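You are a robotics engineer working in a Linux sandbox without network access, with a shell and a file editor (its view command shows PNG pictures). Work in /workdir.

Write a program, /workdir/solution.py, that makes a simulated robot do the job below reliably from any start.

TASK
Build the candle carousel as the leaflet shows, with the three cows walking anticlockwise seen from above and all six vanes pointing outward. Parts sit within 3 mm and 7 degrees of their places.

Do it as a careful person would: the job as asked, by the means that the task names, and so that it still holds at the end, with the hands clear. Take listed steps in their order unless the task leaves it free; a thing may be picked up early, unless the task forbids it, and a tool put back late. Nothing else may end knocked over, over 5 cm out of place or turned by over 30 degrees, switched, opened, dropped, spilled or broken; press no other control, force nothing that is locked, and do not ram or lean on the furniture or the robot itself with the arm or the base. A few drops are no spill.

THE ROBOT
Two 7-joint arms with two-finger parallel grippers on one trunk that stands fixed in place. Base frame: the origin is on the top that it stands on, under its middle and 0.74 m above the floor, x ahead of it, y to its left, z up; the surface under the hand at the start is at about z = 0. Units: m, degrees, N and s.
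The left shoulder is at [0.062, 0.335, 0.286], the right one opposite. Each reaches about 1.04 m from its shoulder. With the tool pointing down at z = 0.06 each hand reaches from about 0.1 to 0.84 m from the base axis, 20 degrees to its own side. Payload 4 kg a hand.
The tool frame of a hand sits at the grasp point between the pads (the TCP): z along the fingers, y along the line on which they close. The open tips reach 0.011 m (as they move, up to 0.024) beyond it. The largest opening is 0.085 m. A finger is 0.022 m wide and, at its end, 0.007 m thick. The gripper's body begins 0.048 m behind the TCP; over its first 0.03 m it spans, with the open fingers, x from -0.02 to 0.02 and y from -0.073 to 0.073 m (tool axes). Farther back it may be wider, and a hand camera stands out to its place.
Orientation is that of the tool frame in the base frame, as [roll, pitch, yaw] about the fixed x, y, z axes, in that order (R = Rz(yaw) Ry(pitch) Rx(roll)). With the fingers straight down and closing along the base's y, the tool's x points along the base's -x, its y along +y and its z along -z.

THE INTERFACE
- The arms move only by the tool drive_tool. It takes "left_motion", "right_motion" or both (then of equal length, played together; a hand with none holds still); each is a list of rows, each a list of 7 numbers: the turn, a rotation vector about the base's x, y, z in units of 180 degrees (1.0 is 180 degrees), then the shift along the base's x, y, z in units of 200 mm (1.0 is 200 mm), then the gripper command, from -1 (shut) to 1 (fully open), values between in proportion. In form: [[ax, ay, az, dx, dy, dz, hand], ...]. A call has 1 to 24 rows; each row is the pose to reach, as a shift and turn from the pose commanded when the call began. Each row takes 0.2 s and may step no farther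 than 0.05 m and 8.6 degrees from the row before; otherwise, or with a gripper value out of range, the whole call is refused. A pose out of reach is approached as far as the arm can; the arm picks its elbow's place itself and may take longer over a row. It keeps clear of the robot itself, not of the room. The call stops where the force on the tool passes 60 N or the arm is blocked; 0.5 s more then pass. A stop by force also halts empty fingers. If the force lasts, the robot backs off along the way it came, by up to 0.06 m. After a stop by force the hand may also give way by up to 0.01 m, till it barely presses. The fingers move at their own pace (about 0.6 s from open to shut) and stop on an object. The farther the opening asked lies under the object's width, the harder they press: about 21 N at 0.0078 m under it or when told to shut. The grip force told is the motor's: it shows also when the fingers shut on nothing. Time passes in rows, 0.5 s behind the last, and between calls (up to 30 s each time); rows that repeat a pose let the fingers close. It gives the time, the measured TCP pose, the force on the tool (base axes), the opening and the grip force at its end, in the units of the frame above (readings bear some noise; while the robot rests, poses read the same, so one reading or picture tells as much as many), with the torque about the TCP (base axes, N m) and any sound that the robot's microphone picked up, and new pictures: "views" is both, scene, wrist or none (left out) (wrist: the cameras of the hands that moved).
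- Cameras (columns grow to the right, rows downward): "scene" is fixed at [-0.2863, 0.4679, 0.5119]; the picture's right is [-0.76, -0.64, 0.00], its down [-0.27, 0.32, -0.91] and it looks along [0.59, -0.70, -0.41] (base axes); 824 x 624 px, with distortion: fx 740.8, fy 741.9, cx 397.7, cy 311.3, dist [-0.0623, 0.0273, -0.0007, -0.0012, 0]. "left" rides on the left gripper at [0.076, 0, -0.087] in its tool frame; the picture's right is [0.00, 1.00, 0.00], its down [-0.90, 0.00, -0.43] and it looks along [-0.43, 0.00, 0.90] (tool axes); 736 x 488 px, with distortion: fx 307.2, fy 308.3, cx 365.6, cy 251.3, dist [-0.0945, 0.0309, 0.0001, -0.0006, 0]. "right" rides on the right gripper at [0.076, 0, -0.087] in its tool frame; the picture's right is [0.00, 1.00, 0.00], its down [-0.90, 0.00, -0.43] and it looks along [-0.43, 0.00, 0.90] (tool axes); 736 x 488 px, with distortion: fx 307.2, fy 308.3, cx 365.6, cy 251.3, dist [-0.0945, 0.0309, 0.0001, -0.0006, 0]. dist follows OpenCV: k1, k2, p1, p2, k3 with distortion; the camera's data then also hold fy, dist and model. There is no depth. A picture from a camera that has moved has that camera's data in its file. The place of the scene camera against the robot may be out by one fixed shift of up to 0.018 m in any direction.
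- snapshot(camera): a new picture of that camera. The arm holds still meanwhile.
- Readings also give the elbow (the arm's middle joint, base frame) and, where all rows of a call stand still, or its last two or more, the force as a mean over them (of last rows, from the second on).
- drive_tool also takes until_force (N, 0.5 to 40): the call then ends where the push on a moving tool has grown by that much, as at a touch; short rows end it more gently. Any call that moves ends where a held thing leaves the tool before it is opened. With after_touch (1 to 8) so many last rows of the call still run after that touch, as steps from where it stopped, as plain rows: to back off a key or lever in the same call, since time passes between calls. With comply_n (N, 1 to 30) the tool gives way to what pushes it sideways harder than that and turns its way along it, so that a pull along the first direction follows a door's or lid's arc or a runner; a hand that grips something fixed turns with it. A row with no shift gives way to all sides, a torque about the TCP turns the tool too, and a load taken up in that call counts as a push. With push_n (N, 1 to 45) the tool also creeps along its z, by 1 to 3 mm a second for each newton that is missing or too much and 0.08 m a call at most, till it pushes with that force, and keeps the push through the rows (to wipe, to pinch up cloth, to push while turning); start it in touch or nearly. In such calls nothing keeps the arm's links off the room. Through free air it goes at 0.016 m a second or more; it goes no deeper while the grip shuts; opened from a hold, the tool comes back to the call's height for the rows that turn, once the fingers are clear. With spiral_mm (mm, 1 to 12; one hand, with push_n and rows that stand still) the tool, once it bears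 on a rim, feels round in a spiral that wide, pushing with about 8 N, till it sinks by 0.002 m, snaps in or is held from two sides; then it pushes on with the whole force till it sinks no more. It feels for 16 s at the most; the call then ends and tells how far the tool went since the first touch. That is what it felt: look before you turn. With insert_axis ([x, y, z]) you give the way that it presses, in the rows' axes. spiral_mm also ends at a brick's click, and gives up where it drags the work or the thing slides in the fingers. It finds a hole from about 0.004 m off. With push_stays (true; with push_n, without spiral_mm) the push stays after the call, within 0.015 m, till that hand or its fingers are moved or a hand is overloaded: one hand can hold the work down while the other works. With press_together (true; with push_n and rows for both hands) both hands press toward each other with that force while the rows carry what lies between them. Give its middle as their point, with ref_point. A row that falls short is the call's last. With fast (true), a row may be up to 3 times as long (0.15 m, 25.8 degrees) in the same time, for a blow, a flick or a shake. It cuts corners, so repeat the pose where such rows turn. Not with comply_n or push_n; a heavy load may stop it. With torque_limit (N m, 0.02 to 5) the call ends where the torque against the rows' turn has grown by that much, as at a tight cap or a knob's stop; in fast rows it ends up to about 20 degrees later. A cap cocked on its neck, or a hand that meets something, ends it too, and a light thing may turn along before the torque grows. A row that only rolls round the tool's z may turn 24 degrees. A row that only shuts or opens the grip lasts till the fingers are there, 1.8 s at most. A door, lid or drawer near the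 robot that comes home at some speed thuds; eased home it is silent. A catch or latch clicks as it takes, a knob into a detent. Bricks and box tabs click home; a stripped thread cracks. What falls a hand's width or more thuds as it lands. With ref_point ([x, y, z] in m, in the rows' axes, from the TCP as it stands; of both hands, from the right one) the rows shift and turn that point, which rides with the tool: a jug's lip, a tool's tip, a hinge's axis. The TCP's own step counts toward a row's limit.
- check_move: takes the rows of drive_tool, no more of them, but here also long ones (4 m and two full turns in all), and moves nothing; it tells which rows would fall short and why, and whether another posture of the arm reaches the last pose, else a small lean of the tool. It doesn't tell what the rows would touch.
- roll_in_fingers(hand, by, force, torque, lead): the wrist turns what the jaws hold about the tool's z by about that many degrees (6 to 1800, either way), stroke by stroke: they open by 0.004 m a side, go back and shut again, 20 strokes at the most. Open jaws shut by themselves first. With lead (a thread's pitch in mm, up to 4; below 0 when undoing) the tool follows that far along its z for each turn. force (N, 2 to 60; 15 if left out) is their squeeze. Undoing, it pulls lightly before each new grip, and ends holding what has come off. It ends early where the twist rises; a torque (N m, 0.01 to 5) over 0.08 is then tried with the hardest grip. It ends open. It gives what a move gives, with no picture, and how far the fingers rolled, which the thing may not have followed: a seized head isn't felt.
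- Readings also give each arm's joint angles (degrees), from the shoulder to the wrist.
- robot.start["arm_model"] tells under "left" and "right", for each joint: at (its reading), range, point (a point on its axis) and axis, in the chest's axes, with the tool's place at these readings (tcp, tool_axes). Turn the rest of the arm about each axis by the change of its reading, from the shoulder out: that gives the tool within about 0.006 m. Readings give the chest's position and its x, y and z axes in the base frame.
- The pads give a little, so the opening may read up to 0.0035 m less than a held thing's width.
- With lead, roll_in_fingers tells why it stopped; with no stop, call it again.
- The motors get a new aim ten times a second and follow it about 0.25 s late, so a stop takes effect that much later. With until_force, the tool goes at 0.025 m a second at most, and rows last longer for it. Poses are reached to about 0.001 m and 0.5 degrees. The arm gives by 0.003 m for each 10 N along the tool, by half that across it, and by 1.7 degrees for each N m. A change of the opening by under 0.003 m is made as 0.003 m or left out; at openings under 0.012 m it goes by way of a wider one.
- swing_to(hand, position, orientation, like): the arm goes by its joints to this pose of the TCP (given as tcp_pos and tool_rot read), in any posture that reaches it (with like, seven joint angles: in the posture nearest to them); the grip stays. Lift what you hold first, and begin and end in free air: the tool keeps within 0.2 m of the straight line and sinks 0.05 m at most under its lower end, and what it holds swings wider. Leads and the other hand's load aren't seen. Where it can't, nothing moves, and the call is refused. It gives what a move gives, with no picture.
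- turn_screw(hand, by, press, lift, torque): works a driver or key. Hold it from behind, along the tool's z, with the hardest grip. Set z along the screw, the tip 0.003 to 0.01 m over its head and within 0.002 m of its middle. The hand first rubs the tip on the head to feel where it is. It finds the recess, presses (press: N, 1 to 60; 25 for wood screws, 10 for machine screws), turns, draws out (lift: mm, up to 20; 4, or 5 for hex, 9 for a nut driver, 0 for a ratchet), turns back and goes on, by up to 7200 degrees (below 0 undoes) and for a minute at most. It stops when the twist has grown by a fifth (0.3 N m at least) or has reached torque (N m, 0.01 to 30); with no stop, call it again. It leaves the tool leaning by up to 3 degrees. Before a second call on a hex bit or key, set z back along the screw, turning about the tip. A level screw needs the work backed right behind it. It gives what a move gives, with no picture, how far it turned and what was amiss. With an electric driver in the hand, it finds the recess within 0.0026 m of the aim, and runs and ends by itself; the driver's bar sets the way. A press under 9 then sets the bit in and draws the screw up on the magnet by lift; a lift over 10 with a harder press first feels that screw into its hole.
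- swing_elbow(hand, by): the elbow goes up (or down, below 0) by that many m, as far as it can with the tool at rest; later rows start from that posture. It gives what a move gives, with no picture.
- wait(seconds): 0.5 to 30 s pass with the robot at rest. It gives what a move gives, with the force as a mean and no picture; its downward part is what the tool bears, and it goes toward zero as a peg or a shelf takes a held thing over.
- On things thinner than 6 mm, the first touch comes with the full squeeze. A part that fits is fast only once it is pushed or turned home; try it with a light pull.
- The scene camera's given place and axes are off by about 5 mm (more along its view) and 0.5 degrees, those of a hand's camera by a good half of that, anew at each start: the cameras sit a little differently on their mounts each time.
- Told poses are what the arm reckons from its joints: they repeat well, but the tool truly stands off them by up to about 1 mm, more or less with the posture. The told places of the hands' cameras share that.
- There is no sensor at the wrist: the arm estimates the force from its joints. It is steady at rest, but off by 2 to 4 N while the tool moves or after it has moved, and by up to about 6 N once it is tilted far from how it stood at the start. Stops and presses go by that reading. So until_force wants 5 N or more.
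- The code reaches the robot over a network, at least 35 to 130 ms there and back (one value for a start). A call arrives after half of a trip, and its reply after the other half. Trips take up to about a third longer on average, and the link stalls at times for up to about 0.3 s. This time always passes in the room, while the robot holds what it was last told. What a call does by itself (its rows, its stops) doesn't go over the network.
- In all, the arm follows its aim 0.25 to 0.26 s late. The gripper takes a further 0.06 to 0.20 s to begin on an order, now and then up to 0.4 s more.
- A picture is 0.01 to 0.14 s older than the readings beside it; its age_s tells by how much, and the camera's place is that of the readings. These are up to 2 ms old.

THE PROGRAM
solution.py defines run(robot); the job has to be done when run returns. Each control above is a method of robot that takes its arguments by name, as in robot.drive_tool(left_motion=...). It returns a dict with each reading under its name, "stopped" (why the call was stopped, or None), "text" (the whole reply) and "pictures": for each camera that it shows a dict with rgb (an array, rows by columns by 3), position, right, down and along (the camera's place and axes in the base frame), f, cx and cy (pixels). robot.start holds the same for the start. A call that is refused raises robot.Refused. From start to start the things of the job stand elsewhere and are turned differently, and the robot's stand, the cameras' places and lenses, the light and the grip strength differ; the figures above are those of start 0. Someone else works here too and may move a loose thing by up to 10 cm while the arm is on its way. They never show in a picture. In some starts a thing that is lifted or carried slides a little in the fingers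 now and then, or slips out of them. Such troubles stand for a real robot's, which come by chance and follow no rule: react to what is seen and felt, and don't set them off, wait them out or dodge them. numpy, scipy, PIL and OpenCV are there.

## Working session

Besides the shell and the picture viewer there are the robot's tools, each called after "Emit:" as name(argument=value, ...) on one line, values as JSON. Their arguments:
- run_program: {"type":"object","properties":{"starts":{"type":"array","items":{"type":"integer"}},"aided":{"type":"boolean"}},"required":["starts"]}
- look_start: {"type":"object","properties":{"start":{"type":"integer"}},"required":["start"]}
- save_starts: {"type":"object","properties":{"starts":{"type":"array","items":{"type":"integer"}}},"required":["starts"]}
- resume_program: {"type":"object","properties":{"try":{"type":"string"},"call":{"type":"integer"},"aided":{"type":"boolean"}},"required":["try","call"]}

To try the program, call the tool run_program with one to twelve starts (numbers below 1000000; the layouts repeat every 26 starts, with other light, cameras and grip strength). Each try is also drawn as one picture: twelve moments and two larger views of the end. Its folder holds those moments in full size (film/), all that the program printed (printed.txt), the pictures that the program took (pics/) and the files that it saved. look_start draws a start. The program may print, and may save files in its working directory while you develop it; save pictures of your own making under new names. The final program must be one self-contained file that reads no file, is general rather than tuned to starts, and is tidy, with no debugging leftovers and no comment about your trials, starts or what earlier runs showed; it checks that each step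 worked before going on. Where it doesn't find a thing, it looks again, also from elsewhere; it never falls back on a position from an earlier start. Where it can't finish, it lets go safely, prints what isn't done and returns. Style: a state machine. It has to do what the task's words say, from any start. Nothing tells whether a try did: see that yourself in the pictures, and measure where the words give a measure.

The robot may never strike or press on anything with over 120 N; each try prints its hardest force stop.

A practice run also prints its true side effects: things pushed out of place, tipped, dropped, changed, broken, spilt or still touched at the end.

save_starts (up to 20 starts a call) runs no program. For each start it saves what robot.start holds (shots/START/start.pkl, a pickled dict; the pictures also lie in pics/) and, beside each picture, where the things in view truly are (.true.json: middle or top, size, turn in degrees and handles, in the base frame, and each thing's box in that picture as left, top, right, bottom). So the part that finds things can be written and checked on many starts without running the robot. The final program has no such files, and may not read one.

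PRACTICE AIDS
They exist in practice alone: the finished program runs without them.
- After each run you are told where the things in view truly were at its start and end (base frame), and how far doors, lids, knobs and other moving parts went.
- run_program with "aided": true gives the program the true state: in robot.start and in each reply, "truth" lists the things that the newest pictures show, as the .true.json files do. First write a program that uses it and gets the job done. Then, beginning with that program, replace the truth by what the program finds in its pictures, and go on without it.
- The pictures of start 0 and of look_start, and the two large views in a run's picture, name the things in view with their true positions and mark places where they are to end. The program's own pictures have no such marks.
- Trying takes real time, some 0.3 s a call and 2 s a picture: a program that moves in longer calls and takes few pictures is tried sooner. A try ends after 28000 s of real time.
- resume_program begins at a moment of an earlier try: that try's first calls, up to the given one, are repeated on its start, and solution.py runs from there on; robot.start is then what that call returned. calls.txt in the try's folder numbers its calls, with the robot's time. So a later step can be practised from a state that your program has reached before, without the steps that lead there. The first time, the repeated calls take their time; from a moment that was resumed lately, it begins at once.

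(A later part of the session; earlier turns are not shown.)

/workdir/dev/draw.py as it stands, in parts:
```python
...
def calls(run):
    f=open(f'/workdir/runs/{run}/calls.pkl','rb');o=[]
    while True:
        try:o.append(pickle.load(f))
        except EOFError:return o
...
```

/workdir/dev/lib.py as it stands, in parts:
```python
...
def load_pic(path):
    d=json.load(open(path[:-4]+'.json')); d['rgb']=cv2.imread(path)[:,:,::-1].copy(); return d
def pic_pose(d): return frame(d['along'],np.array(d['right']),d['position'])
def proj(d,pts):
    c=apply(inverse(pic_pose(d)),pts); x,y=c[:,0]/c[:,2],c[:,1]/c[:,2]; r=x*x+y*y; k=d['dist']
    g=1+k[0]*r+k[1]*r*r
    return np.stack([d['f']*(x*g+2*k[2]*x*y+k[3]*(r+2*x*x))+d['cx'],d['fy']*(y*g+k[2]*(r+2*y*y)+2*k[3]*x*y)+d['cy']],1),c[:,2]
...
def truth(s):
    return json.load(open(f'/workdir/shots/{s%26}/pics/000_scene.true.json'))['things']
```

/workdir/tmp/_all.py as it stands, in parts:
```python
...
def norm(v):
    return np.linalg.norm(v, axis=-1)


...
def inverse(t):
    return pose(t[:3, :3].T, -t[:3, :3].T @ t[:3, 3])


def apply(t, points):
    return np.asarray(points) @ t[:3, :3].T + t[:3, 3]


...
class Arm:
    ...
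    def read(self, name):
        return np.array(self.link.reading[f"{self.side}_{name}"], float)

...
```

```bash
cd /workdir && ls && ls runs | tail -30 && cat dev/ends.py && cat dev/lib.py | head -80 && wc -l src/*.py
```

```text
dev
pics
runs
shots
solution.py
src
start0
tmp
026_start219
026_start221
026_start222
026_start223
026_start226
026_start229
027_start234
027_start235
027_start236
027_start237
027_start239
027_start244
027_start246
027_start248
027_start251
027_start253
027_start254
027_start259
028_start235
028_start237
028_start246
028_start251
028_start259
028_start261
028_start263
028_start266
028_start268
028_start271
028_start275
028_start284
# montage: the finished carousel in the last wrist picture that sees it best, per start
import sys;exec(open('/workdir/dev/lib.py').read())
tiles=[]
for d in sorted(glob.glob(f'/workdir/runs/{sys.argv[1]}_start*'),key=lambda d:int(d.split('start')[1])):
    fs=sorted(glob.glob(d+'/pics/*.png'),key=lambda f:int(os.path.basename(f).split('_')[0]))[-15:]
    best=None
    for f in fs:
        p=load_pic(f);im=p['rgb'].astype(int);red=((im[...,0]>1.9*im[...,1])&(im[...,0]>90)).astype('u1')
        c=np.array([.28,-.11,.18]);uv,z=proj(p,c[None]);
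        n,lab,st,cen=cv2.connectedComponentsWithStats(cv2.dilate(red,np.ones((9,9),'u1')))
        for k in range(1,n):
            u,v=cen[k];q=onplane(p,(u,v),.18)
            if norm((q-c)[:2])<.1:
                s=-norm(np.array([u-368,(v-200)*1.5]))+st[k,4]/20
                if best is None or s>best[0]: best=(s,p,int(u),int(v),norm(q-np.array(p['position'])))
    _,p,u,v,dist=best;h=int(307*.125/dist);im=cv2.copyMakeBorder(p['rgb'],h,h,h,h,0)[v:v+2*h,u:u+2*h]
    im=cv2.resize((255*(im/255)**.75).astype('u1'),(330,330),interpolation=cv2.INTER_CUBIC);cv2.putText(im,d.split('start')[1],(5,22),0,.7,(0,255,255),2);tiles.append(im)
tiles+=[tiles[0]*0]*(-len(tiles)%4)
cv2.imwrite('/workdir/tmp/ends.png',np.vstack([np.hstack(tiles[i:i+4]) for i in range(0,len(tiles),4)])[:,:,::-1])
import glob,json,pickle,sys,time,os
_src=''.join(open(f).read() for f in sorted(glob.glob('/workdir/src/*.py')))
open('/workdir/tmp/_all.py','w').write(_src)
exec(compile(_src,'/workdir/tmp/_all.py','exec'))
np.set_printoptions(precision=4,suppress=True,linewidth=200)
def load_start(s): return pickle.load(open(f'/workdir/shots/{s%26}/start.pkl','rb'))
def load_pic(path):
    d=json.load(open(path[:-4]+'.json')); d['rgb']=cv2.imread(path)[:,:,::-1].copy(); return d
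def pic_pose(d): return frame(d['along'],np.array(d['right']),d['position'])
def proj(d,pts):
    c=apply(inverse(pic_pose(d)),pts); x,y=c[:,0]/c[:,2],c[:,1]/c[:,2]; r=x*x+y*y; k=d['dist']
    g=1+k[0]*r+k[1]*r*r
    return np.stack([d['f']*(x*g+2*k[2]*x*y+k[3]*(r+2*x*x))+d['cx'],d['fy']*(y*g+k[2]*(r+2*y*y)+2*k[3]*x*y)+d['cy']],1),c[:,2]
def ray(d,uv):
    K=np.array([[d['f'],0,d['cx']],[0,d['fy'],d['cy']],[0,0,1]]); n=cv2.undistortPoints(np.array([[uv]],float),K,np.array(d['dist'],float))[0,0]
    T=pic_pose(d); return T[:3,3],unit(T[:3,:3]@[n[0],n[1],1])
def triang(obs):
    A=np.zeros((3,3));b=np.zeros(3)
    for d,uv in obs:
        o,r=ray(d,uv); M=np.eye(3)-np.outer(r,r); A+=M; b+=M@o
    return np.linalg.solve(A,b)
def onplane(d,uv,z=0):
    o,r=ray(d,uv); return o+r*(z-o[2])/r[2]
def survey_pics(s):
    return [load_pic(f) for f in sorted(glob.glob(f'/workdir/runs/00[678]_start{s}/pics/*.png')) if '000_' not in f]
def survey_files(s):
    return [f for f in sorted(glob.glob(f'/workdir/runs/00[678]_start{s}/pics/*.png')) if '000_' not in f]
def truth(s):
    return json.load(open(f'/workdir/shots/{s%26}/pics/000_scene.true.json'))['things']
   120 src/a_geometry.py
   135 src/b_solids.py
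   144 src/c_shapes.py
    99 src/d_parts.py
   203 src/e_vision.py
   202 src/f_colour.py
   232 src/f_find.py
    91 src/g_kinematics.py
   243 src/h_arm.py
   224 src/i_scene.py
   147 src/j_grasps.py
   134 src/k_hand.py
   337 src/l_plan.py
   389 src/m_build.py
  2700 total
```

```bash
cd /workdir && export OPENBLAS_NUM_THREADS=1 && timeout 500 python3 dev/ends.py 028
```

```text
Traceback (most recent call last):
  File "/workdir/dev/ends.py", line 16, in <module>
    _,p,u,v,dist=best;h=int(307*.125/dist);im=cv2.copyMakeBorder(p['rgb'],h,h,h,h,0)[v:v+2*h,u:u+2*h]
    ^^^^^^^^^^^^
TypeError: cannot unpack non-iterable NoneType object
```

```bash
cd /workdir && export OPENBLAS_NUM_THREADS=1 && sed -i 's/^    _,p,u,v,dist=best;/    if best is None: print("none",d);continue\n    _,p,u,v,dist=best;/' dev/ends.py && timeout 500 python3 dev/ends.py 028; ls runs/028_start237; ls runs/028_start237/pics | tail -8; ls runs/028_start237/film
```

```text
none /workdir/runs/028_start235
calls.pkl
calls.txt
film
film.png
log.txt
pics
printed.txt
snap0003.pkl
snap0005.pkl
snap0007.pkl
snap0009.pkl
snap0011.pkl
snap0013.pkl
snap0018.pkl
snap0022.pkl
snap0026.pkl
snap0029.pkl
snap0033.pkl
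snap0035.pkl
snap0038.pkl
snap0041.pkl
snap0048.pkl
snap0051.pkl
snap0054.pkl
snap0059.pkl
snap0069.pkl
snap0072.pkl
snap0074.pkl
snap0076.pkl
snap0078.pkl
snap0080.pkl
snap0085.pkl
snap0088.pkl
snap0090.pkl
snap0093.pkl
snap0098.pkl
snap0101.pkl
snap0104.pkl
snap0111.pkl
snap0114.pkl
snap0120.pkl
snap0125.pkl
snap0135.pkl
snap0139.pkl
snap0144.pkl
snap0152.pkl
snap0153.pkl
snap0155.pkl
snap0156.pkl
snap0158.pkl
snap0159.pkl
snap0161.pkl
snap0162.pkl
snap0181.pkl
snap0182.pkl
snap0191.pkl
snap0196.pkl
snap0204.pkl
snap0205.pkl
snap0207.pkl
snap0208.pkl
snap0210.pkl
snap0211.pkl
snap0213.pkl
snap0214.pkl
snap0216.pkl
snap0217.pkl
snap0219.pkl
snap0220.pkl
snap0237.pkl
snap0238.pkl
snap0245.pkl
snap0250.pkl
snap0254.pkl
snap0255.pkl
snap0257.pkl
snap0258.pkl
snap0260.pkl
snap0261.pkl
snap0263.pkl
snap0264.pkl
snap0266.pkl
snap0267.pkl
snap0269.pkl
snap0270.pkl
snap0287.pkl
snap0288.pkl
snap0290.pkl
snap0295.pkl
snap0304.pkl
snap0305.pkl
snap0307.pkl
snap0308.pkl
snap0313.pkl
snap0319.pkl
snap0320.pkl
snap0322.pkl
snap0323.pkl
snap0328.pkl
snap0338.pkl
snap0339.pkl
snap0341.pkl
snap0342.pkl
snap0344.pkl
snap0345.pkl
snap0347.pkl
snap0348.pkl
snap0364.pkl
snap0365.pkl
snap0373.pkl
snap0378.pkl
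snap0388.pkl
snap0390.pkl
snap0392.pkl
snap0394.pkl
snap0397.pkl
snap0399.pkl
snap0405.pkl
snap0408.pkl
snap0411.pkl
snap0413.pkl
snap0415.pkl
snap0417.pkl
snap0419.pkl
snap0422.pkl
snap0425.pkl
snap0427.pkl
snap0432.pkl
snap0437.pkl
snap0443.pkl
snap0444.pkl
snap0446.pkl
snap0447.pkl
snap0449.pkl
snap0450.pkl
snap0452.pkl
snap0453.pkl
snap0455.pkl
snap0456.pkl
snap0475.pkl
snap0476.pkl
snap0482.pkl
snap0487.pkl
snap0493.pkl
snap0494.pkl
snap0496.pkl
snap0497.pkl
snap0502.pkl
snap0513.pkl
snap0514.pkl
snap0516.pkl
snap0517.pkl
snap0519.pkl
snap0520.pkl
snap0538.pkl
snap0539.pkl
snap0548.pkl
snap0553.pkl
snap0559.pkl
snap0560.pkl
snap0562.pkl
snap0563.pkl
snap0565.pkl
snap0566.pkl
snap0568.pkl
snap0569.pkl
snap0571.pkl
snap0572.pkl
snap0574.pkl
snap0575.pkl
snap0593.pkl
snap0594.pkl
snap0601.pkl
snap0606.pkl
snap0613.pkl
snap0614.pkl
snap0616.pkl
snap0617.pkl
snap0619.pkl
snap0620.pkl
snap0622.pkl
snap0623.pkl
snap0625.pkl
snap0626.pkl
snap0634.pkl
snap0635.pkl
snap0637.pkl
snap0638.pkl
snap0640.pkl
snap0641.pkl
snap0643.pkl
snap0644.pkl
snap0646.pkl
snap0647.pkl
snap0655.pkl
snap0656.pkl
snap0658.pkl
snap0659.pkl
snap0661.pkl
snap0662.pkl
snap0670.pkl
snap0671.pkl
snap0673.pkl
snap0674.pkl
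snap0676.pkl
snap0677.pkl
snap0685.pkl
snap0686.pkl
snap0688.pkl
snap0689.pkl
snap0691.pkl
snap0692.pkl
snap0701.pkl
snap0702.pkl
snap0704.pkl
snap0705.pkl
snap0707.pkl
snap0708.pkl
snap0710.pkl
snap0711.pkl
snap0720.pkl
snap0721.pkl
snap0723.pkl
snap0724.pkl
snap0726.pkl
snap0727.pkl
snap0736.pkl
snap0737.pkl
snap0739.pkl
snap0740.pkl
snap0742.pkl
snap0743.pkl
snap0745.pkl
snap0746.pkl
snap0755.pkl
snap0756.pkl
snap0758.pkl
snap0759.pkl
snap0761.pkl
snap0762.pkl
snap0764.pkl
snap0765.pkl
snap0786.pkl
snap0787.pkl
snap0795.pkl
snap0800.pkl
snap0808.pkl
snap0809.pkl
snap0811.pkl
snap0812.pkl
snap0814.pkl
snap0815.pkl
snap0817.pkl
snap0818.pkl
snap0820.pkl
snap0821.pkl
snap0823.pkl
snap0824.pkl
snap0832.pkl
snap0833.pkl
snap0835.pkl
snap0836.pkl
snap0838.pkl
snap0839.pkl
snap0844.pkl
snap0845.pkl
snap0847.pkl
snap0848.pkl
snap0850.pkl
snap0851.pkl
snap0853.pkl
snap0854.pkl
snap0856.pkl
snap0857.pkl
snap0875.pkl
snap0876.pkl
snap0883.pkl
snap0888.pkl
snap0899.pkl
snap0901.pkl
snap0903.pkl
snap0905.pkl
snap0908.pkl
snap0910.pkl
snap0916.pkl
snap0918.pkl
snap0921.pkl
snap0923.pkl
snap0926.pkl
snap0928.pkl
snap0930.pkl
snap0932.pkl
snap0940.pkl
snap0945.pkl
snap0951.pkl
snap0956.pkl
snap0963.pkl
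snap0964.pkl
snap0966.pkl
snap0967.pkl
snap0972.pkl
snap0981.pkl
snap0982.pkl
snap0984.pkl
snap0985.pkl
snap0987.pkl
snap0988.pkl
snap0990.pkl
snap0991.pkl
snap1010.pkl
snap1011.pkl
snap1019.pkl
snap1024.pkl
snap1031.pkl
snap1032.pkl
snap1034.pkl
snap1035.pkl
snap1037.pkl
snap1038.pkl
snap1040.pkl
snap1041.pkl
snap1043.pkl
snap1044.pkl
snap1061.pkl
snap1062.pkl
snap1068.pkl
snap1073.pkl
snap1081.pkl
snap1082.pkl
snap1084.pkl
snap1085.pkl
snap1087.pkl
snap1088.pkl
snap1090.pkl
snap1091.pkl
snap1108.pkl
snap1109.pkl
snap1115.pkl
snap1120.pkl
snap1125.pkl
snap1126.pkl
snap1128.pkl
snap1129.pkl
snap1134.pkl
snap1142.pkl
snap1143.pkl
snap1145.pkl
snap1146.pkl
snap1148.pkl
snap1149.pkl
snap1151.pkl
snap1152.pkl
snap1154.pkl
snap1155.pkl
snap1157.pkl
snap1158.pkl
snap1160.pkl
snap1161.pkl
snap1169.pkl
snap1170.pkl
snap1172.pkl
snap1173.pkl
snap1175.pkl
snap1176.pkl
snap1193.pkl
snap1194.pkl
snap1200.pkl
snap1205.pkl
snap1213.pkl
snap1214.pkl
snap1216.pkl
snap1217.pkl
snap1222.pkl
snap1228.pkl
snap1229.pkl
snap1231.pkl
snap1232.pkl
snap1237.pkl
snap1246.pkl
snap1247.pkl
snap1249.pkl
snap1250.pkl
snap1255.pkl
snap1260.pkl
snap1261.pkl
snap1263.pkl
snap1264.pkl
snap1269.pkl
snap1277.pkl
snap1278.pkl
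snap1280.pkl
snap1281.pkl
snap1283.pkl
snap1284.pkl
snap1286.pkl
snap1287.pkl
snap1304.pkl
snap1305.pkl
snap1309.pkl
snap1314.pkl
snap1322.pkl
snap1323.pkl
snap1325.pkl
snap1326.pkl
snap1331.pkl
snap1343.pkl
snap1344.pkl
snap1346.pkl
snap1347.pkl
snap1349.pkl
snap1350.pkl
snap1352.pkl
snap1353.pkl
snap1370.pkl
snap1371.pkl
snap1374.pkl
snap1379.pkl
snap1386.pkl
snap1387.pkl
snap1389.pkl
snap1390.pkl
snap1395.pkl
snap1407.pkl
snap1408.pkl
snap1410.pkl
snap1411.pkl
snap1413.pkl
snap1414.pkl
snap1416.pkl
snap1417.pkl
snap1434.pkl
snap1435.pkl
snap1443.pkl
snap1445.pkl
snap1447.pkl
snap1450.pkl
snap1452.pkl
snap1454.pkl
snap1459.pkl
snap1462.pkl
snap1465.pkl
snap1469.pkl
snap1471.pkl
snap1474.pkl
snap1477.pkl
snap1480.pkl
snap1483.pkl
snap1486.pkl
solution.py
state0000.pkl
state0051.pkl
state0058.pkl
state0062.pkl
state0064.pkl
state0111.pkl
state0119.pkl
state0135.pkl
state0143.pkl
state0182.pkl
state0195.pkl
state0238.pkl
state0249.pkl
state0288.pkl
state0294.pkl
state0312.pkl
state0327.pkl
state0365.pkl
state0377.pkl
state0381.pkl
state0383.pkl
state0427.pkl
state0436.pkl
state0476.pkl
state0486.pkl
state0501.pkl
state0539.pkl
state0552.pkl
state0594.pkl
state0605.pkl
state0787.pkl
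state0799.pkl
state0876.pkl
state0887.pkl
state0891.pkl
state0893.pkl
state0945.pkl
state0955.pkl
state0971.pkl
state1011.pkl
state1023.pkl
state1062.pkl
state1072.pkl
state1109.pkl
state1119.pkl
state1133.pkl
state1194.pkl
state1204.pkl
state1221.pkl
state1236.pkl
state1254.pkl
state1268.pkl
state1305.pkl
state1313.pkl
state1330.pkl
state1371.pkl
state1378.pkl
state1394.pkl
state1435.pkl
state1486.pkl
985_right.json
985_right.png
987_right.json
987_right.png
989_right.json
989_right.png
997_left.json
997_left.png
00_0s.png
01_50s.png
02_109s.png
03_215s.png
04_344s.png
05_530s.png
06_730s.png
07_984s.png
08_1215s.png
09_1517s.png
10_1896s.png
11_2327s.png
```

View /workdir/tmp/ends.png

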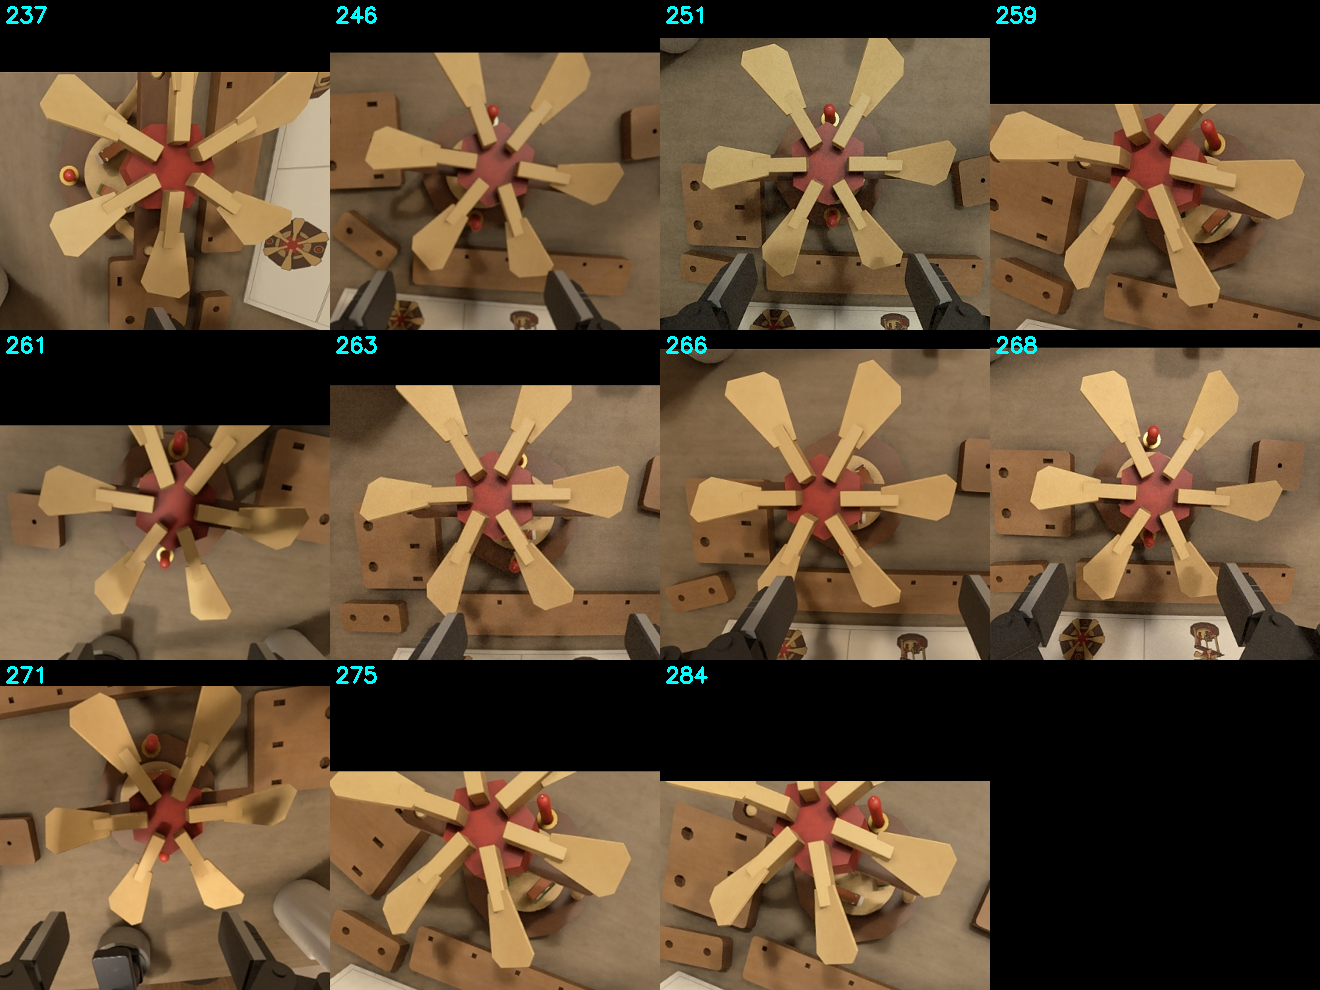

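```bash
cd /workdir && cat dev/replay.py; tail -12 runs/028_start237/printed.txt; python3 - <<'E'
import pickle
c=pickle.load(open('/workdir/runs/028_start237/calls.pkl','rb'))
print(type(c),len(c)); print(str(c[-1])[:600])
E
```

```text
# replay helpers: builder(run,n) from a saved state, views_between(b,run,lo,hi)
import os,sys
__name__='x';exec(open('/workdir/dev/t_fake.py').read().split("Hand.look=")[0]);exec(open('/workdir/dev/draw.py').read())
def builder(run,n):
    d=pickle.load(open(f'/workdir/runs/{run}/state{n:04d}.pkl','rb'))
    class R: start=dict(load_start(0),**d['reading'])
    b=_B[0]=Builder(R);restore(b,d)
    for h in b.hands:
        for m in snaps(run):
            s=pickle.load(open(f'/workdir/runs/{run}/snap{m:04d}.pkl','rb'))
            if s['side']==h.side:
                l=Lens(s['picture']);l.offset,l.table_tone=h.lens.offset,h.lens.table_tone;h.lens=l;break
    return b
def views_between(b,run,lo,hi):
    vs=[]
    for m in snaps(run):
        if lo<m<=hi:
            d=pickle.load(open(f'/workdir/runs/{run}/snap{m:04d}.pkl','rb'));b.link.reading.update(d['reading'])
            b.link.call=lambda *a,**k:{'pictures':{d['side']:d['picture']}}
            vs.append(b.hands[int(d['side']=='right')].look());vs[-1].n=m
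    return vs
def listing(sc):
    for t in sc.things:
        seat=[SEATS.index(s) for s,p in sc.built.items() if p is t]
        if t.kind in PARTS or t.kind is BASE: print(f'  {t.kind.name:9s}',t.middle*1e3,'up',t.place[2,:3],f'yaw {np.degrees(np.arctan2(t.place[1,0],t.place[0,0])):.0f} s{t.support:.2f} c{t.cover:.2f}',seat)
def at_snap(run,n,count=2):
    """builder and views as they were when snapshot n (the last of count) was taken"""
    d=pickle.load(open(f'/workdir/runs/{run}/snap{n:04d}.pkl','rb'))
    class R: start=dict(load_start(0),**d['reading'])
    b=_B[0]=Builder(R);restore(b,d['state']);vs=[]
    for m in range(n-count+1,n+1):
        s=pickle.load(open(f'/workdir/runs/{run}/snap{m:04d}.pkl','rb'));h=b.hands[int(s['side']=='right')]
        l=Lens(s['picture']);l.offset,l.table_tone=h.lens.offset,h.lens.table_tone;h.lens=l
        b.link.call=lambda *a,**k:{'pictures':{s['side']:s['picture']}};vs.append(h.look());vs[-1].age=s['picture'].get('age_s')
    return b,vs
Setback: the vane slipped in the left hand.
Setback: the pillar slipped in the right hand.
Setback: the hub slipped in the left hand.
The carousel is built.
built 16 troubles 3 calls 1488 real 3464 MB 294
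<class 'tuple'> 4
{'stopped': None, 'text': 'clock: 2.3\nleft_tcp_pos: [0.3758, -0.0182, 0.2778]\nleft_tool_rot: [-180.0, 0.0, 180.0]\nleft_wrist_force: [0.1, 0.1, -0.3]\nleft_torque: [0.0, 0.0, -0.02]\nleft_gripper_width: 0.0851\nleft_finger_force: 0.0\nleft_joint angles: [43.1, 23.7, -6.9, 82.0, 2.9, 74.4, 129.9]\nleft_elbow: [0.187, 0.219, 0.6709]\nright_tcp_pos: [0.2814, -0.2935, 0.5529]\nright_tool_rot: [-162.7, 8.5, -141.9]\nright_wrist_force: [2.6, 0.6, -0.8]\nright_torque: [0.12, 0.26, -0.01]\nright_gripper_width: 0.0851\nright_finger_force: 0.1\nright_joint angles: [-26.4, -20.3, -25.5, 76.0, -0.4, 105
```

```bash
cd /workdir && export OPENBLAS_NUM_THREADS=1 && cat src/d_parts.py && python3 - <<'E'
import json
t=json.load(open('/workdir/shots/3/pics/000_scene.true.json'))['things']
for x in t[:3]: print(x)
E
ls runs/026_start212 | grep -v snap
```

```text
# ------------------------------------------------------------------ the parts of the kit and the things round it

class Kind:
    """What a part looks like and what room it takes, in its own frame, which has z up when it is built in.
    Twins are turns after which it looks much the same."""

    def __init__(self, name, pieces, marks=(), solids=None, symmetry=1, twins=(), glossy=False):
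        self.name, self.shape, self.symmetry, self.twins = name, Shape(pieces, marks, glossy), symmetry, twins
        self.solids = solids or join(block(points.min(0), points.max(0)) for _, points in pieces)


class Thing:
    """A thing at a place. Support and cover tell how well its edges and its colours fitted when it was found."""

    def __init__(self, kind, place):
        self.kind, self.shape, self.place = kind, kind.shape, place
        self.support = self.cover = self.score = self.sure_of_tip = 0.0

    @property
    def middle(self):
        return apply(self.place, self.shape.middle)

    def solids(self):
        return self.kind.solids.at(self.place)


def spot(x, z, length, height):
    return sideways(circle(1, 12) * [length, height] + [x, z], 6)


def hole(half, sides, x, y, z, phase=0):
    return flat(polygon(half, sides, (x, y), phase), z)


def column(radius, low, high):
    return disc(radius * MM, low * MM, high * MM, 8)


BASE_TOP, SOCKET_RADIUS = 18, 69
BASE = Kind("base", [(DARK, prism(polygon(83, 12), 0, BASE_TOP))],
            [hole(3.25, 8, 0, 0, BASE_TOP)]
            + [mark for r in (SOCKET_RADIUS, -SOCKET_RADIUS) for mark in (
                hole(5.15, 8, r, 0, BASE_TOP), hole(7.5, 8, 0, r, BASE_TOP), flat(circle(12.5, 24, (0, r)), BASE_TOP + 0.3))],
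            disc(83 * MM, 0, BASE_TOP * MM), 2)

PLATTER_TOP, SPINDLE_TOP, SLOT_RADIUS = 9.5, 142, 31
PLATTER = Kind("platter", [(LIGHT, prism(circle(49.85, 48), 0, PLATTER_TOP)),
                           (LIGHT, lathe((4, PLATTER_TOP), (4, SPINDLE_TOP - 0.7), (3.3, SPINDLE_TOP)))],
               [apply(turn(Z, a), flat(oblong(3.3, 7.3) + [SLOT_RADIUS, 0], PLATTER_TOP)) for a in (0, 120, 240)],
               disc(49.5 * MM, 0, PLATTER_TOP * MM) + column(4, -16, SPINDLE_TOP), 3)

COW = Kind("cow", [(HIDE, sideways([(-18.7, 12.3), (10.4, 12.3), (10.4, 28), (-16.7, 28), (-18.7, 26)], 5.75)),
                   (HIDE, sideways([(10.4, 18), (17.7, 19.5), (19.8, 27.3), (16.5, 30.2), (10.4, 28)], 5.75)),
                   (WHITE, sideways([(19.8, 27.3), (23.4, 22.7), (21.2, 18.3), (17.7, 19.5)], 6)),
                   (HIDE, sideways([(-18.3, 2.8), (-14.8, 2.8), (-13.8, 12.3), (-18.7, 12.3)], 5.75)),
                   (HIDE, sideways([(5.6, 2.8), (9.2, 2.8), (10.4, 12.3), (4.6, 12.3)], 5.75)),
                   (GREEN, cuboid(-20.8, 14.2, -6.9, 6.9, 0, 2.8)), (GREEN, cuboid(-7, 7, -3, 3, -9, 0)),
                   (WHITE, spot(-9.7, 20.8, 5.2, 3.9)), (WHITE, spot(2.3, 18.5, 3.8, 3.4))],
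           twins=[about(-2 * MM * X, turn(Z, 180))])

PILLAR_SHOULDER = 115
PILLAR = Kind("pillar", [(LIGHT, lathe(*profile)) for profile in (
    ((9, 0), (9, 7), (6.5, 10)), ((6.5, 12), (8.45, 16), (6.5, 20)), ((7, 10), (7, 105)), ((6.5, 95), (8.45, 99), (6.5, 103)),
    ((6.5, 104.5), (9, 107), (9, PILLAR_SHOULDER)), ((4.9, PILLAR_SHOULDER), (4.9, 125), (3.9, 126)),
    ((3.9, -11), (4.9, -10), (4.9, 0)))],
    solids=column(4.9, -11, 126) + column(7, 20, 95) + column(9, 0, 20) + column(9, 95, PILLAR_SHOULDER), symmetry=0)

CANDLE = Kind("candle", [(RED, lathe((7, -12), (7, 49.5), (6.4, 52), (4.8, 54), (2, 54.6)))], solids=column(7, -12, 56), symmetry=0, glossy=True)
WICK_HEIGHTS = np.arange(55, 60.1) * MM

CROSSBAR = Kind("crossbar", [(DARK, prism(oblong(82, 12, 5.3), 0, 12))],
                [mark for half, x in ((4.95, 0), (5.6, SOCKET_RADIUS), (5.6, -SOCKET_RADIUS))
                 for mark in (hole(half, 8, x, 0, 12), hole(half, 8, x, 0, 0)[::-1])], symmetry=2)

HUB_TOP, VANE_RADIUS = 25, 19
HUB = Kind("hub", [(RED, prism(polygon(27, 6), 0, HUB_TOP))],
           [apply(turn(Z, a), hole(3.2, 4, VANE_RADIUS, 0, HUB_TOP)) for a in range(0, 360, 60)], disc(27 * MM, 0, HUB_TOP * MM, 6), 6,
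           [about(HUB_TOP / 2 * MM * Z, turn(X, 180))])

BLADE = shift((0, 0, 10.2 * MM)) @ turn(X, 28)
VANE = Kind("vane", [(LIGHT, cuboid(-4.9, 33.5, -4.8, 4.8, 0, 12.4)), (LIGHT, cuboid(-3, 3, -3, 3, -8.6, 0)),
                     (LIGHT, apply(BLADE, prism(np.array([(22, 8), (63.9, 18), (71.8, 12), (71.8, -12), (63.9, -18), (22, -8)]), -0.95, 0.95)))],
            solids=join([block((-0.0049, -0.0048, 0), (0.0335, 0.0048, 0.0124)), block((-0.003, -0.003, -0.0086), (0.003, 0.003, 0))]
                        + [block((x0 * MM, -w * MM, -MM), (x1 * MM, w * MM, MM)).at(BLADE)
                           for x0, x1, w in ((22, 71.8, 9.5), (32, 71.8, 12), (43, 69, 15), (54, 66, 17.5))]),
            twins=[about(9 * MM * Z, turn(X, 180)), about(7 * MM * Z, turn(X, 180))])

TRAY_TOP = 23.7
RACK = Kind("vane rack", [(BROWN, prism(oblong(32, 178, 6.5), 0, TRAY_TOP))], symmetry=2)
CANDLE_TRAY = Kind("candle tray", [(BROWN, prism(oblong(62.6, 60, 6.5), 0, TRAY_TOP))], symmetry=2)
PILLAR_TRAY = Kind("pillar tray", [(BROWN, prism(oblong(50, 23, 6.5), 0, TRAY_TOP))], symmetry=2)
STAND = Kind("platter stand", [(BROWN, prism(oblong(35, 35, 6.5), 0, TRAY_TOP))], [hole(3.25, 8, 0, 0, TRAY_TOP)], symmetry=4)
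FRAME = Kind("lantern frame", [(BROWN, apply(turn(Z, a), cuboid(24, 56.5, -56.5, 24, 0, 11.8))) for a in range(0, 360, 90)], symmetry=4)
PANE_RACK = Kind("pane rack", [(BROWN, prism(oblong(100, 45, 6.5), 0, 27))], symmetry=2, solids=join([
    block((-0.1, -0.045, 0), (0.1, 0.045, 0.027)), block((-0.085, -0.04, 0), (0.085, 0.05, 0.135)), block((-0.2, 0.05, 0), (0.2, 0.5, 0.2))]))
LEAFLET = Kind("leaflet", [(WHITE, sideways([(0, 0), (160, 277), (160, 0)], 208))],
               solids=block((0, -0.21, -0.01), (0.12, 0.21, 0.325)).at(turn(Y, 30)))
{'name': 'carousel base', 'centre': [0.282, -0.18, 0.009], 'size': [0.166, 0.166, 0.018], 'yaw': -90.0, 'tilt': 0, 'foot_top_z': [0.0, 0.018], 'box': [315, 343, 436, 436]}
{'name': 'carousel platter', 'centre': [0.309, 0.099, 0.081], 'size': [0.099, 0.099, 0.158], 'yaw': -80.0, 'tilt': 10, 'foot_top_z': [-0.01, 0.171], 'box': [158, 406, 247, 522]}
{'name': 'wooden cow', 'centre': [0.149, -0.29, 0.02], 'size': [0.044, 0.014, 0.04], 'yaw': 122.0, 'tilt': 0, 'foot_top_z': [0.0, 0.04], 'box': [492, 369, 505, 399]}
calls.txt
film
film.png
pics
printed.txt
solution.py
```

```bash
cd /workdir && export OPENBLAS_NUM_THREADS=1 && cat > dev/wicks.py <<'E'
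# montage: tops of both candles in the last wrist picture that sees them near and from the side
import sys;exec(open('/workdir/dev/lib.py').read())
tiles=[]
for d in sorted(glob.glob(f'/workdir/runs/{sys.argv[1]}_start*'),key=lambda d:int(d.split('start')[1])):
    s=int(d.split('start')[1]);b=[t for t in truth(s) if t['name']=='carousel base'][0];a=np.radians(b['yaw'])
    fs=sorted(glob.glob(d+'/pics/*.png'),key=lambda f:int(os.path.basename(f).split('_')[0]))[::-1]
    for sg in (1,-1):
        c=np.array(b['centre'])+sg*.069*np.array([-np.sin(a),np.cos(a),0]);c[2]=.070;cands=[]
        for f in fs[:160]:
            if 'scene' in f: continue
            p=json.load(open(f[:-4]+'.json'));uv,z=proj(p,np.array([c,c-[0,0,.02],c+[0,0,.006]]))
            if z[0]<.05 or not(30<uv[0,0]<706 and 30<uv[0,1]<458): continue
            r=c-p['position'];dist=norm(r);side=norm(r[:2])/dist
            if norm(apply(inverse(pic_pose(p)),c)[:2])/z[0]>1.3: continue
            cands.append((dist/(.4+side),f,uv,dist))
        done=0
        for _,f,uv,dist in sorted(cands,key=lambda x:x[0]):
            im=load_pic(f)['rgb'];px=im[int(uv[1,1]),int(uv[1,0])].astype(int);p0=im[int(uv[0,1]),int(uv[0,0])].astype(int)
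            if px[0]>1.8*px[1] and p0[0]>1.5*p0[1]:
                h=int(307*.024/dist);u,v=uv[0].astype(int);t=cv2.copyMakeBorder(im,h,h,h,h,0)[v:v+2*h,u:u+2*h]
                t=cv2.resize((255*(t/255)**.75).astype('u1'),(200,200),interpolation=cv2.INTER_CUBIC)
                cv2.putText(t,f"{s} #{os.path.basename(f).split('_')[0]}",(3,16),0,.55,(0,255,255),2);tiles.append(t);done=1;break
        if not done: tiles.append(np.zeros((200,200,3),'u1'))
tiles+=[tiles[0]*0]*(-len(tiles)%6)
cv2.imwrite('/workdir/tmp/wicks.png',np.vstack([np.hstack(tiles[i:i+6]) for i in range(0,len(tiles),6)])[:,:,::-1])
E
timeout 500 python3 dev/wicks.py 028
```

```text
(no output)
```

View /workdir/tmp/wicks.png

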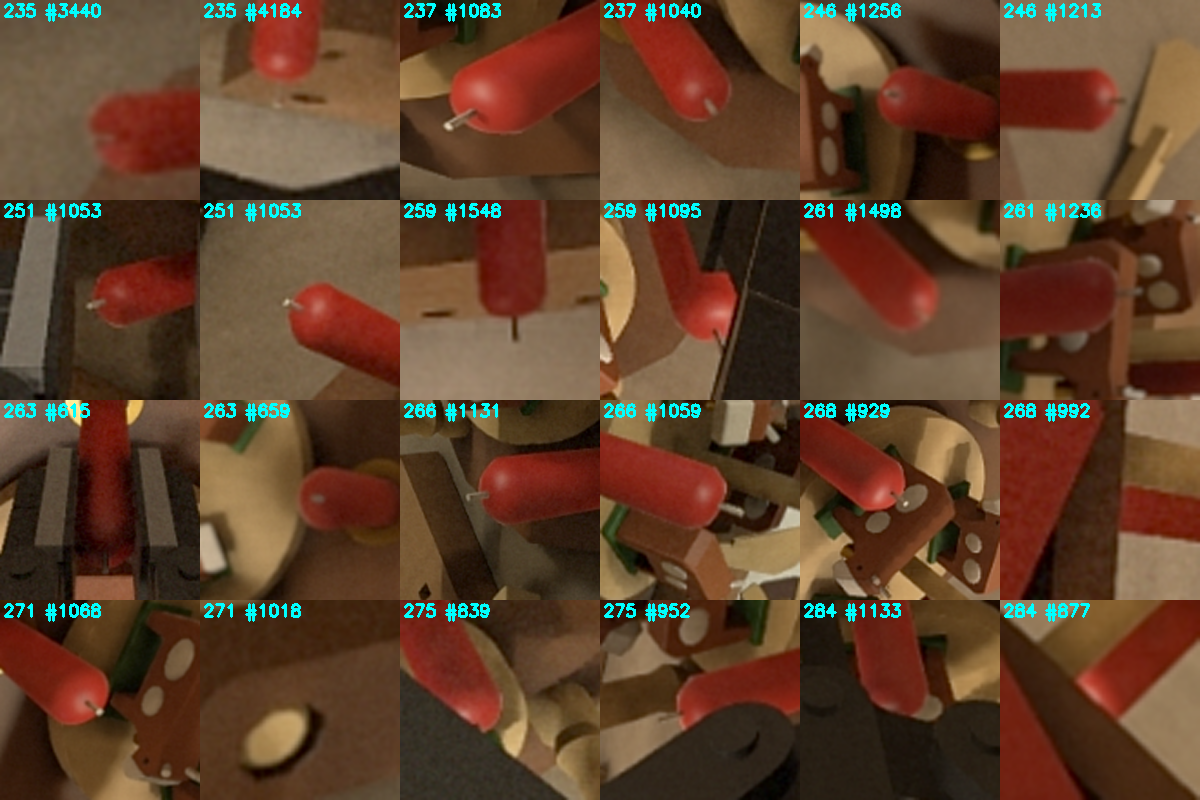

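```bash
cd /workdir && export OPENBLAS_NUM_THREADS=1 && python3 - <<'E'
s=open('/workdir/dev/wicks.py').read()
s=s.replace("np.array([c,c-[0,0,.02],c+[0,0,.006]])","np.array([c,c-[0,0,.02],c+[0,0,.010],c-[0,0,.01],c-[0,0,.004]])")
s=s.replace("if px[0]>1.8*px[1] and p0[0]>1.5*p0[1]:","pts=[im[int(np.clip(v,0,487)),int(np.clip(u,0,735))].astype(int) for u,v in uv];dark=np.mean(im[int(uv[0,1])-15:int(uv[0,1])+15,int(uv[0,0])-15:int(uv[0,0])+15,0]<55)\n            if all(pts[k][0]>2.1*pts[k][1] for k in (1,3,4)) and pts[2][0]>75 and pts[2][0]<1.6*pts[2][1] and dark<.05:")
s=s.replace("fs[:160]","fs[:260]")
open('/workdir/dev/wicks.py','w').write(s)
E
timeout 500 python3 dev/wicks.py 028
```

```text
(no output)
```

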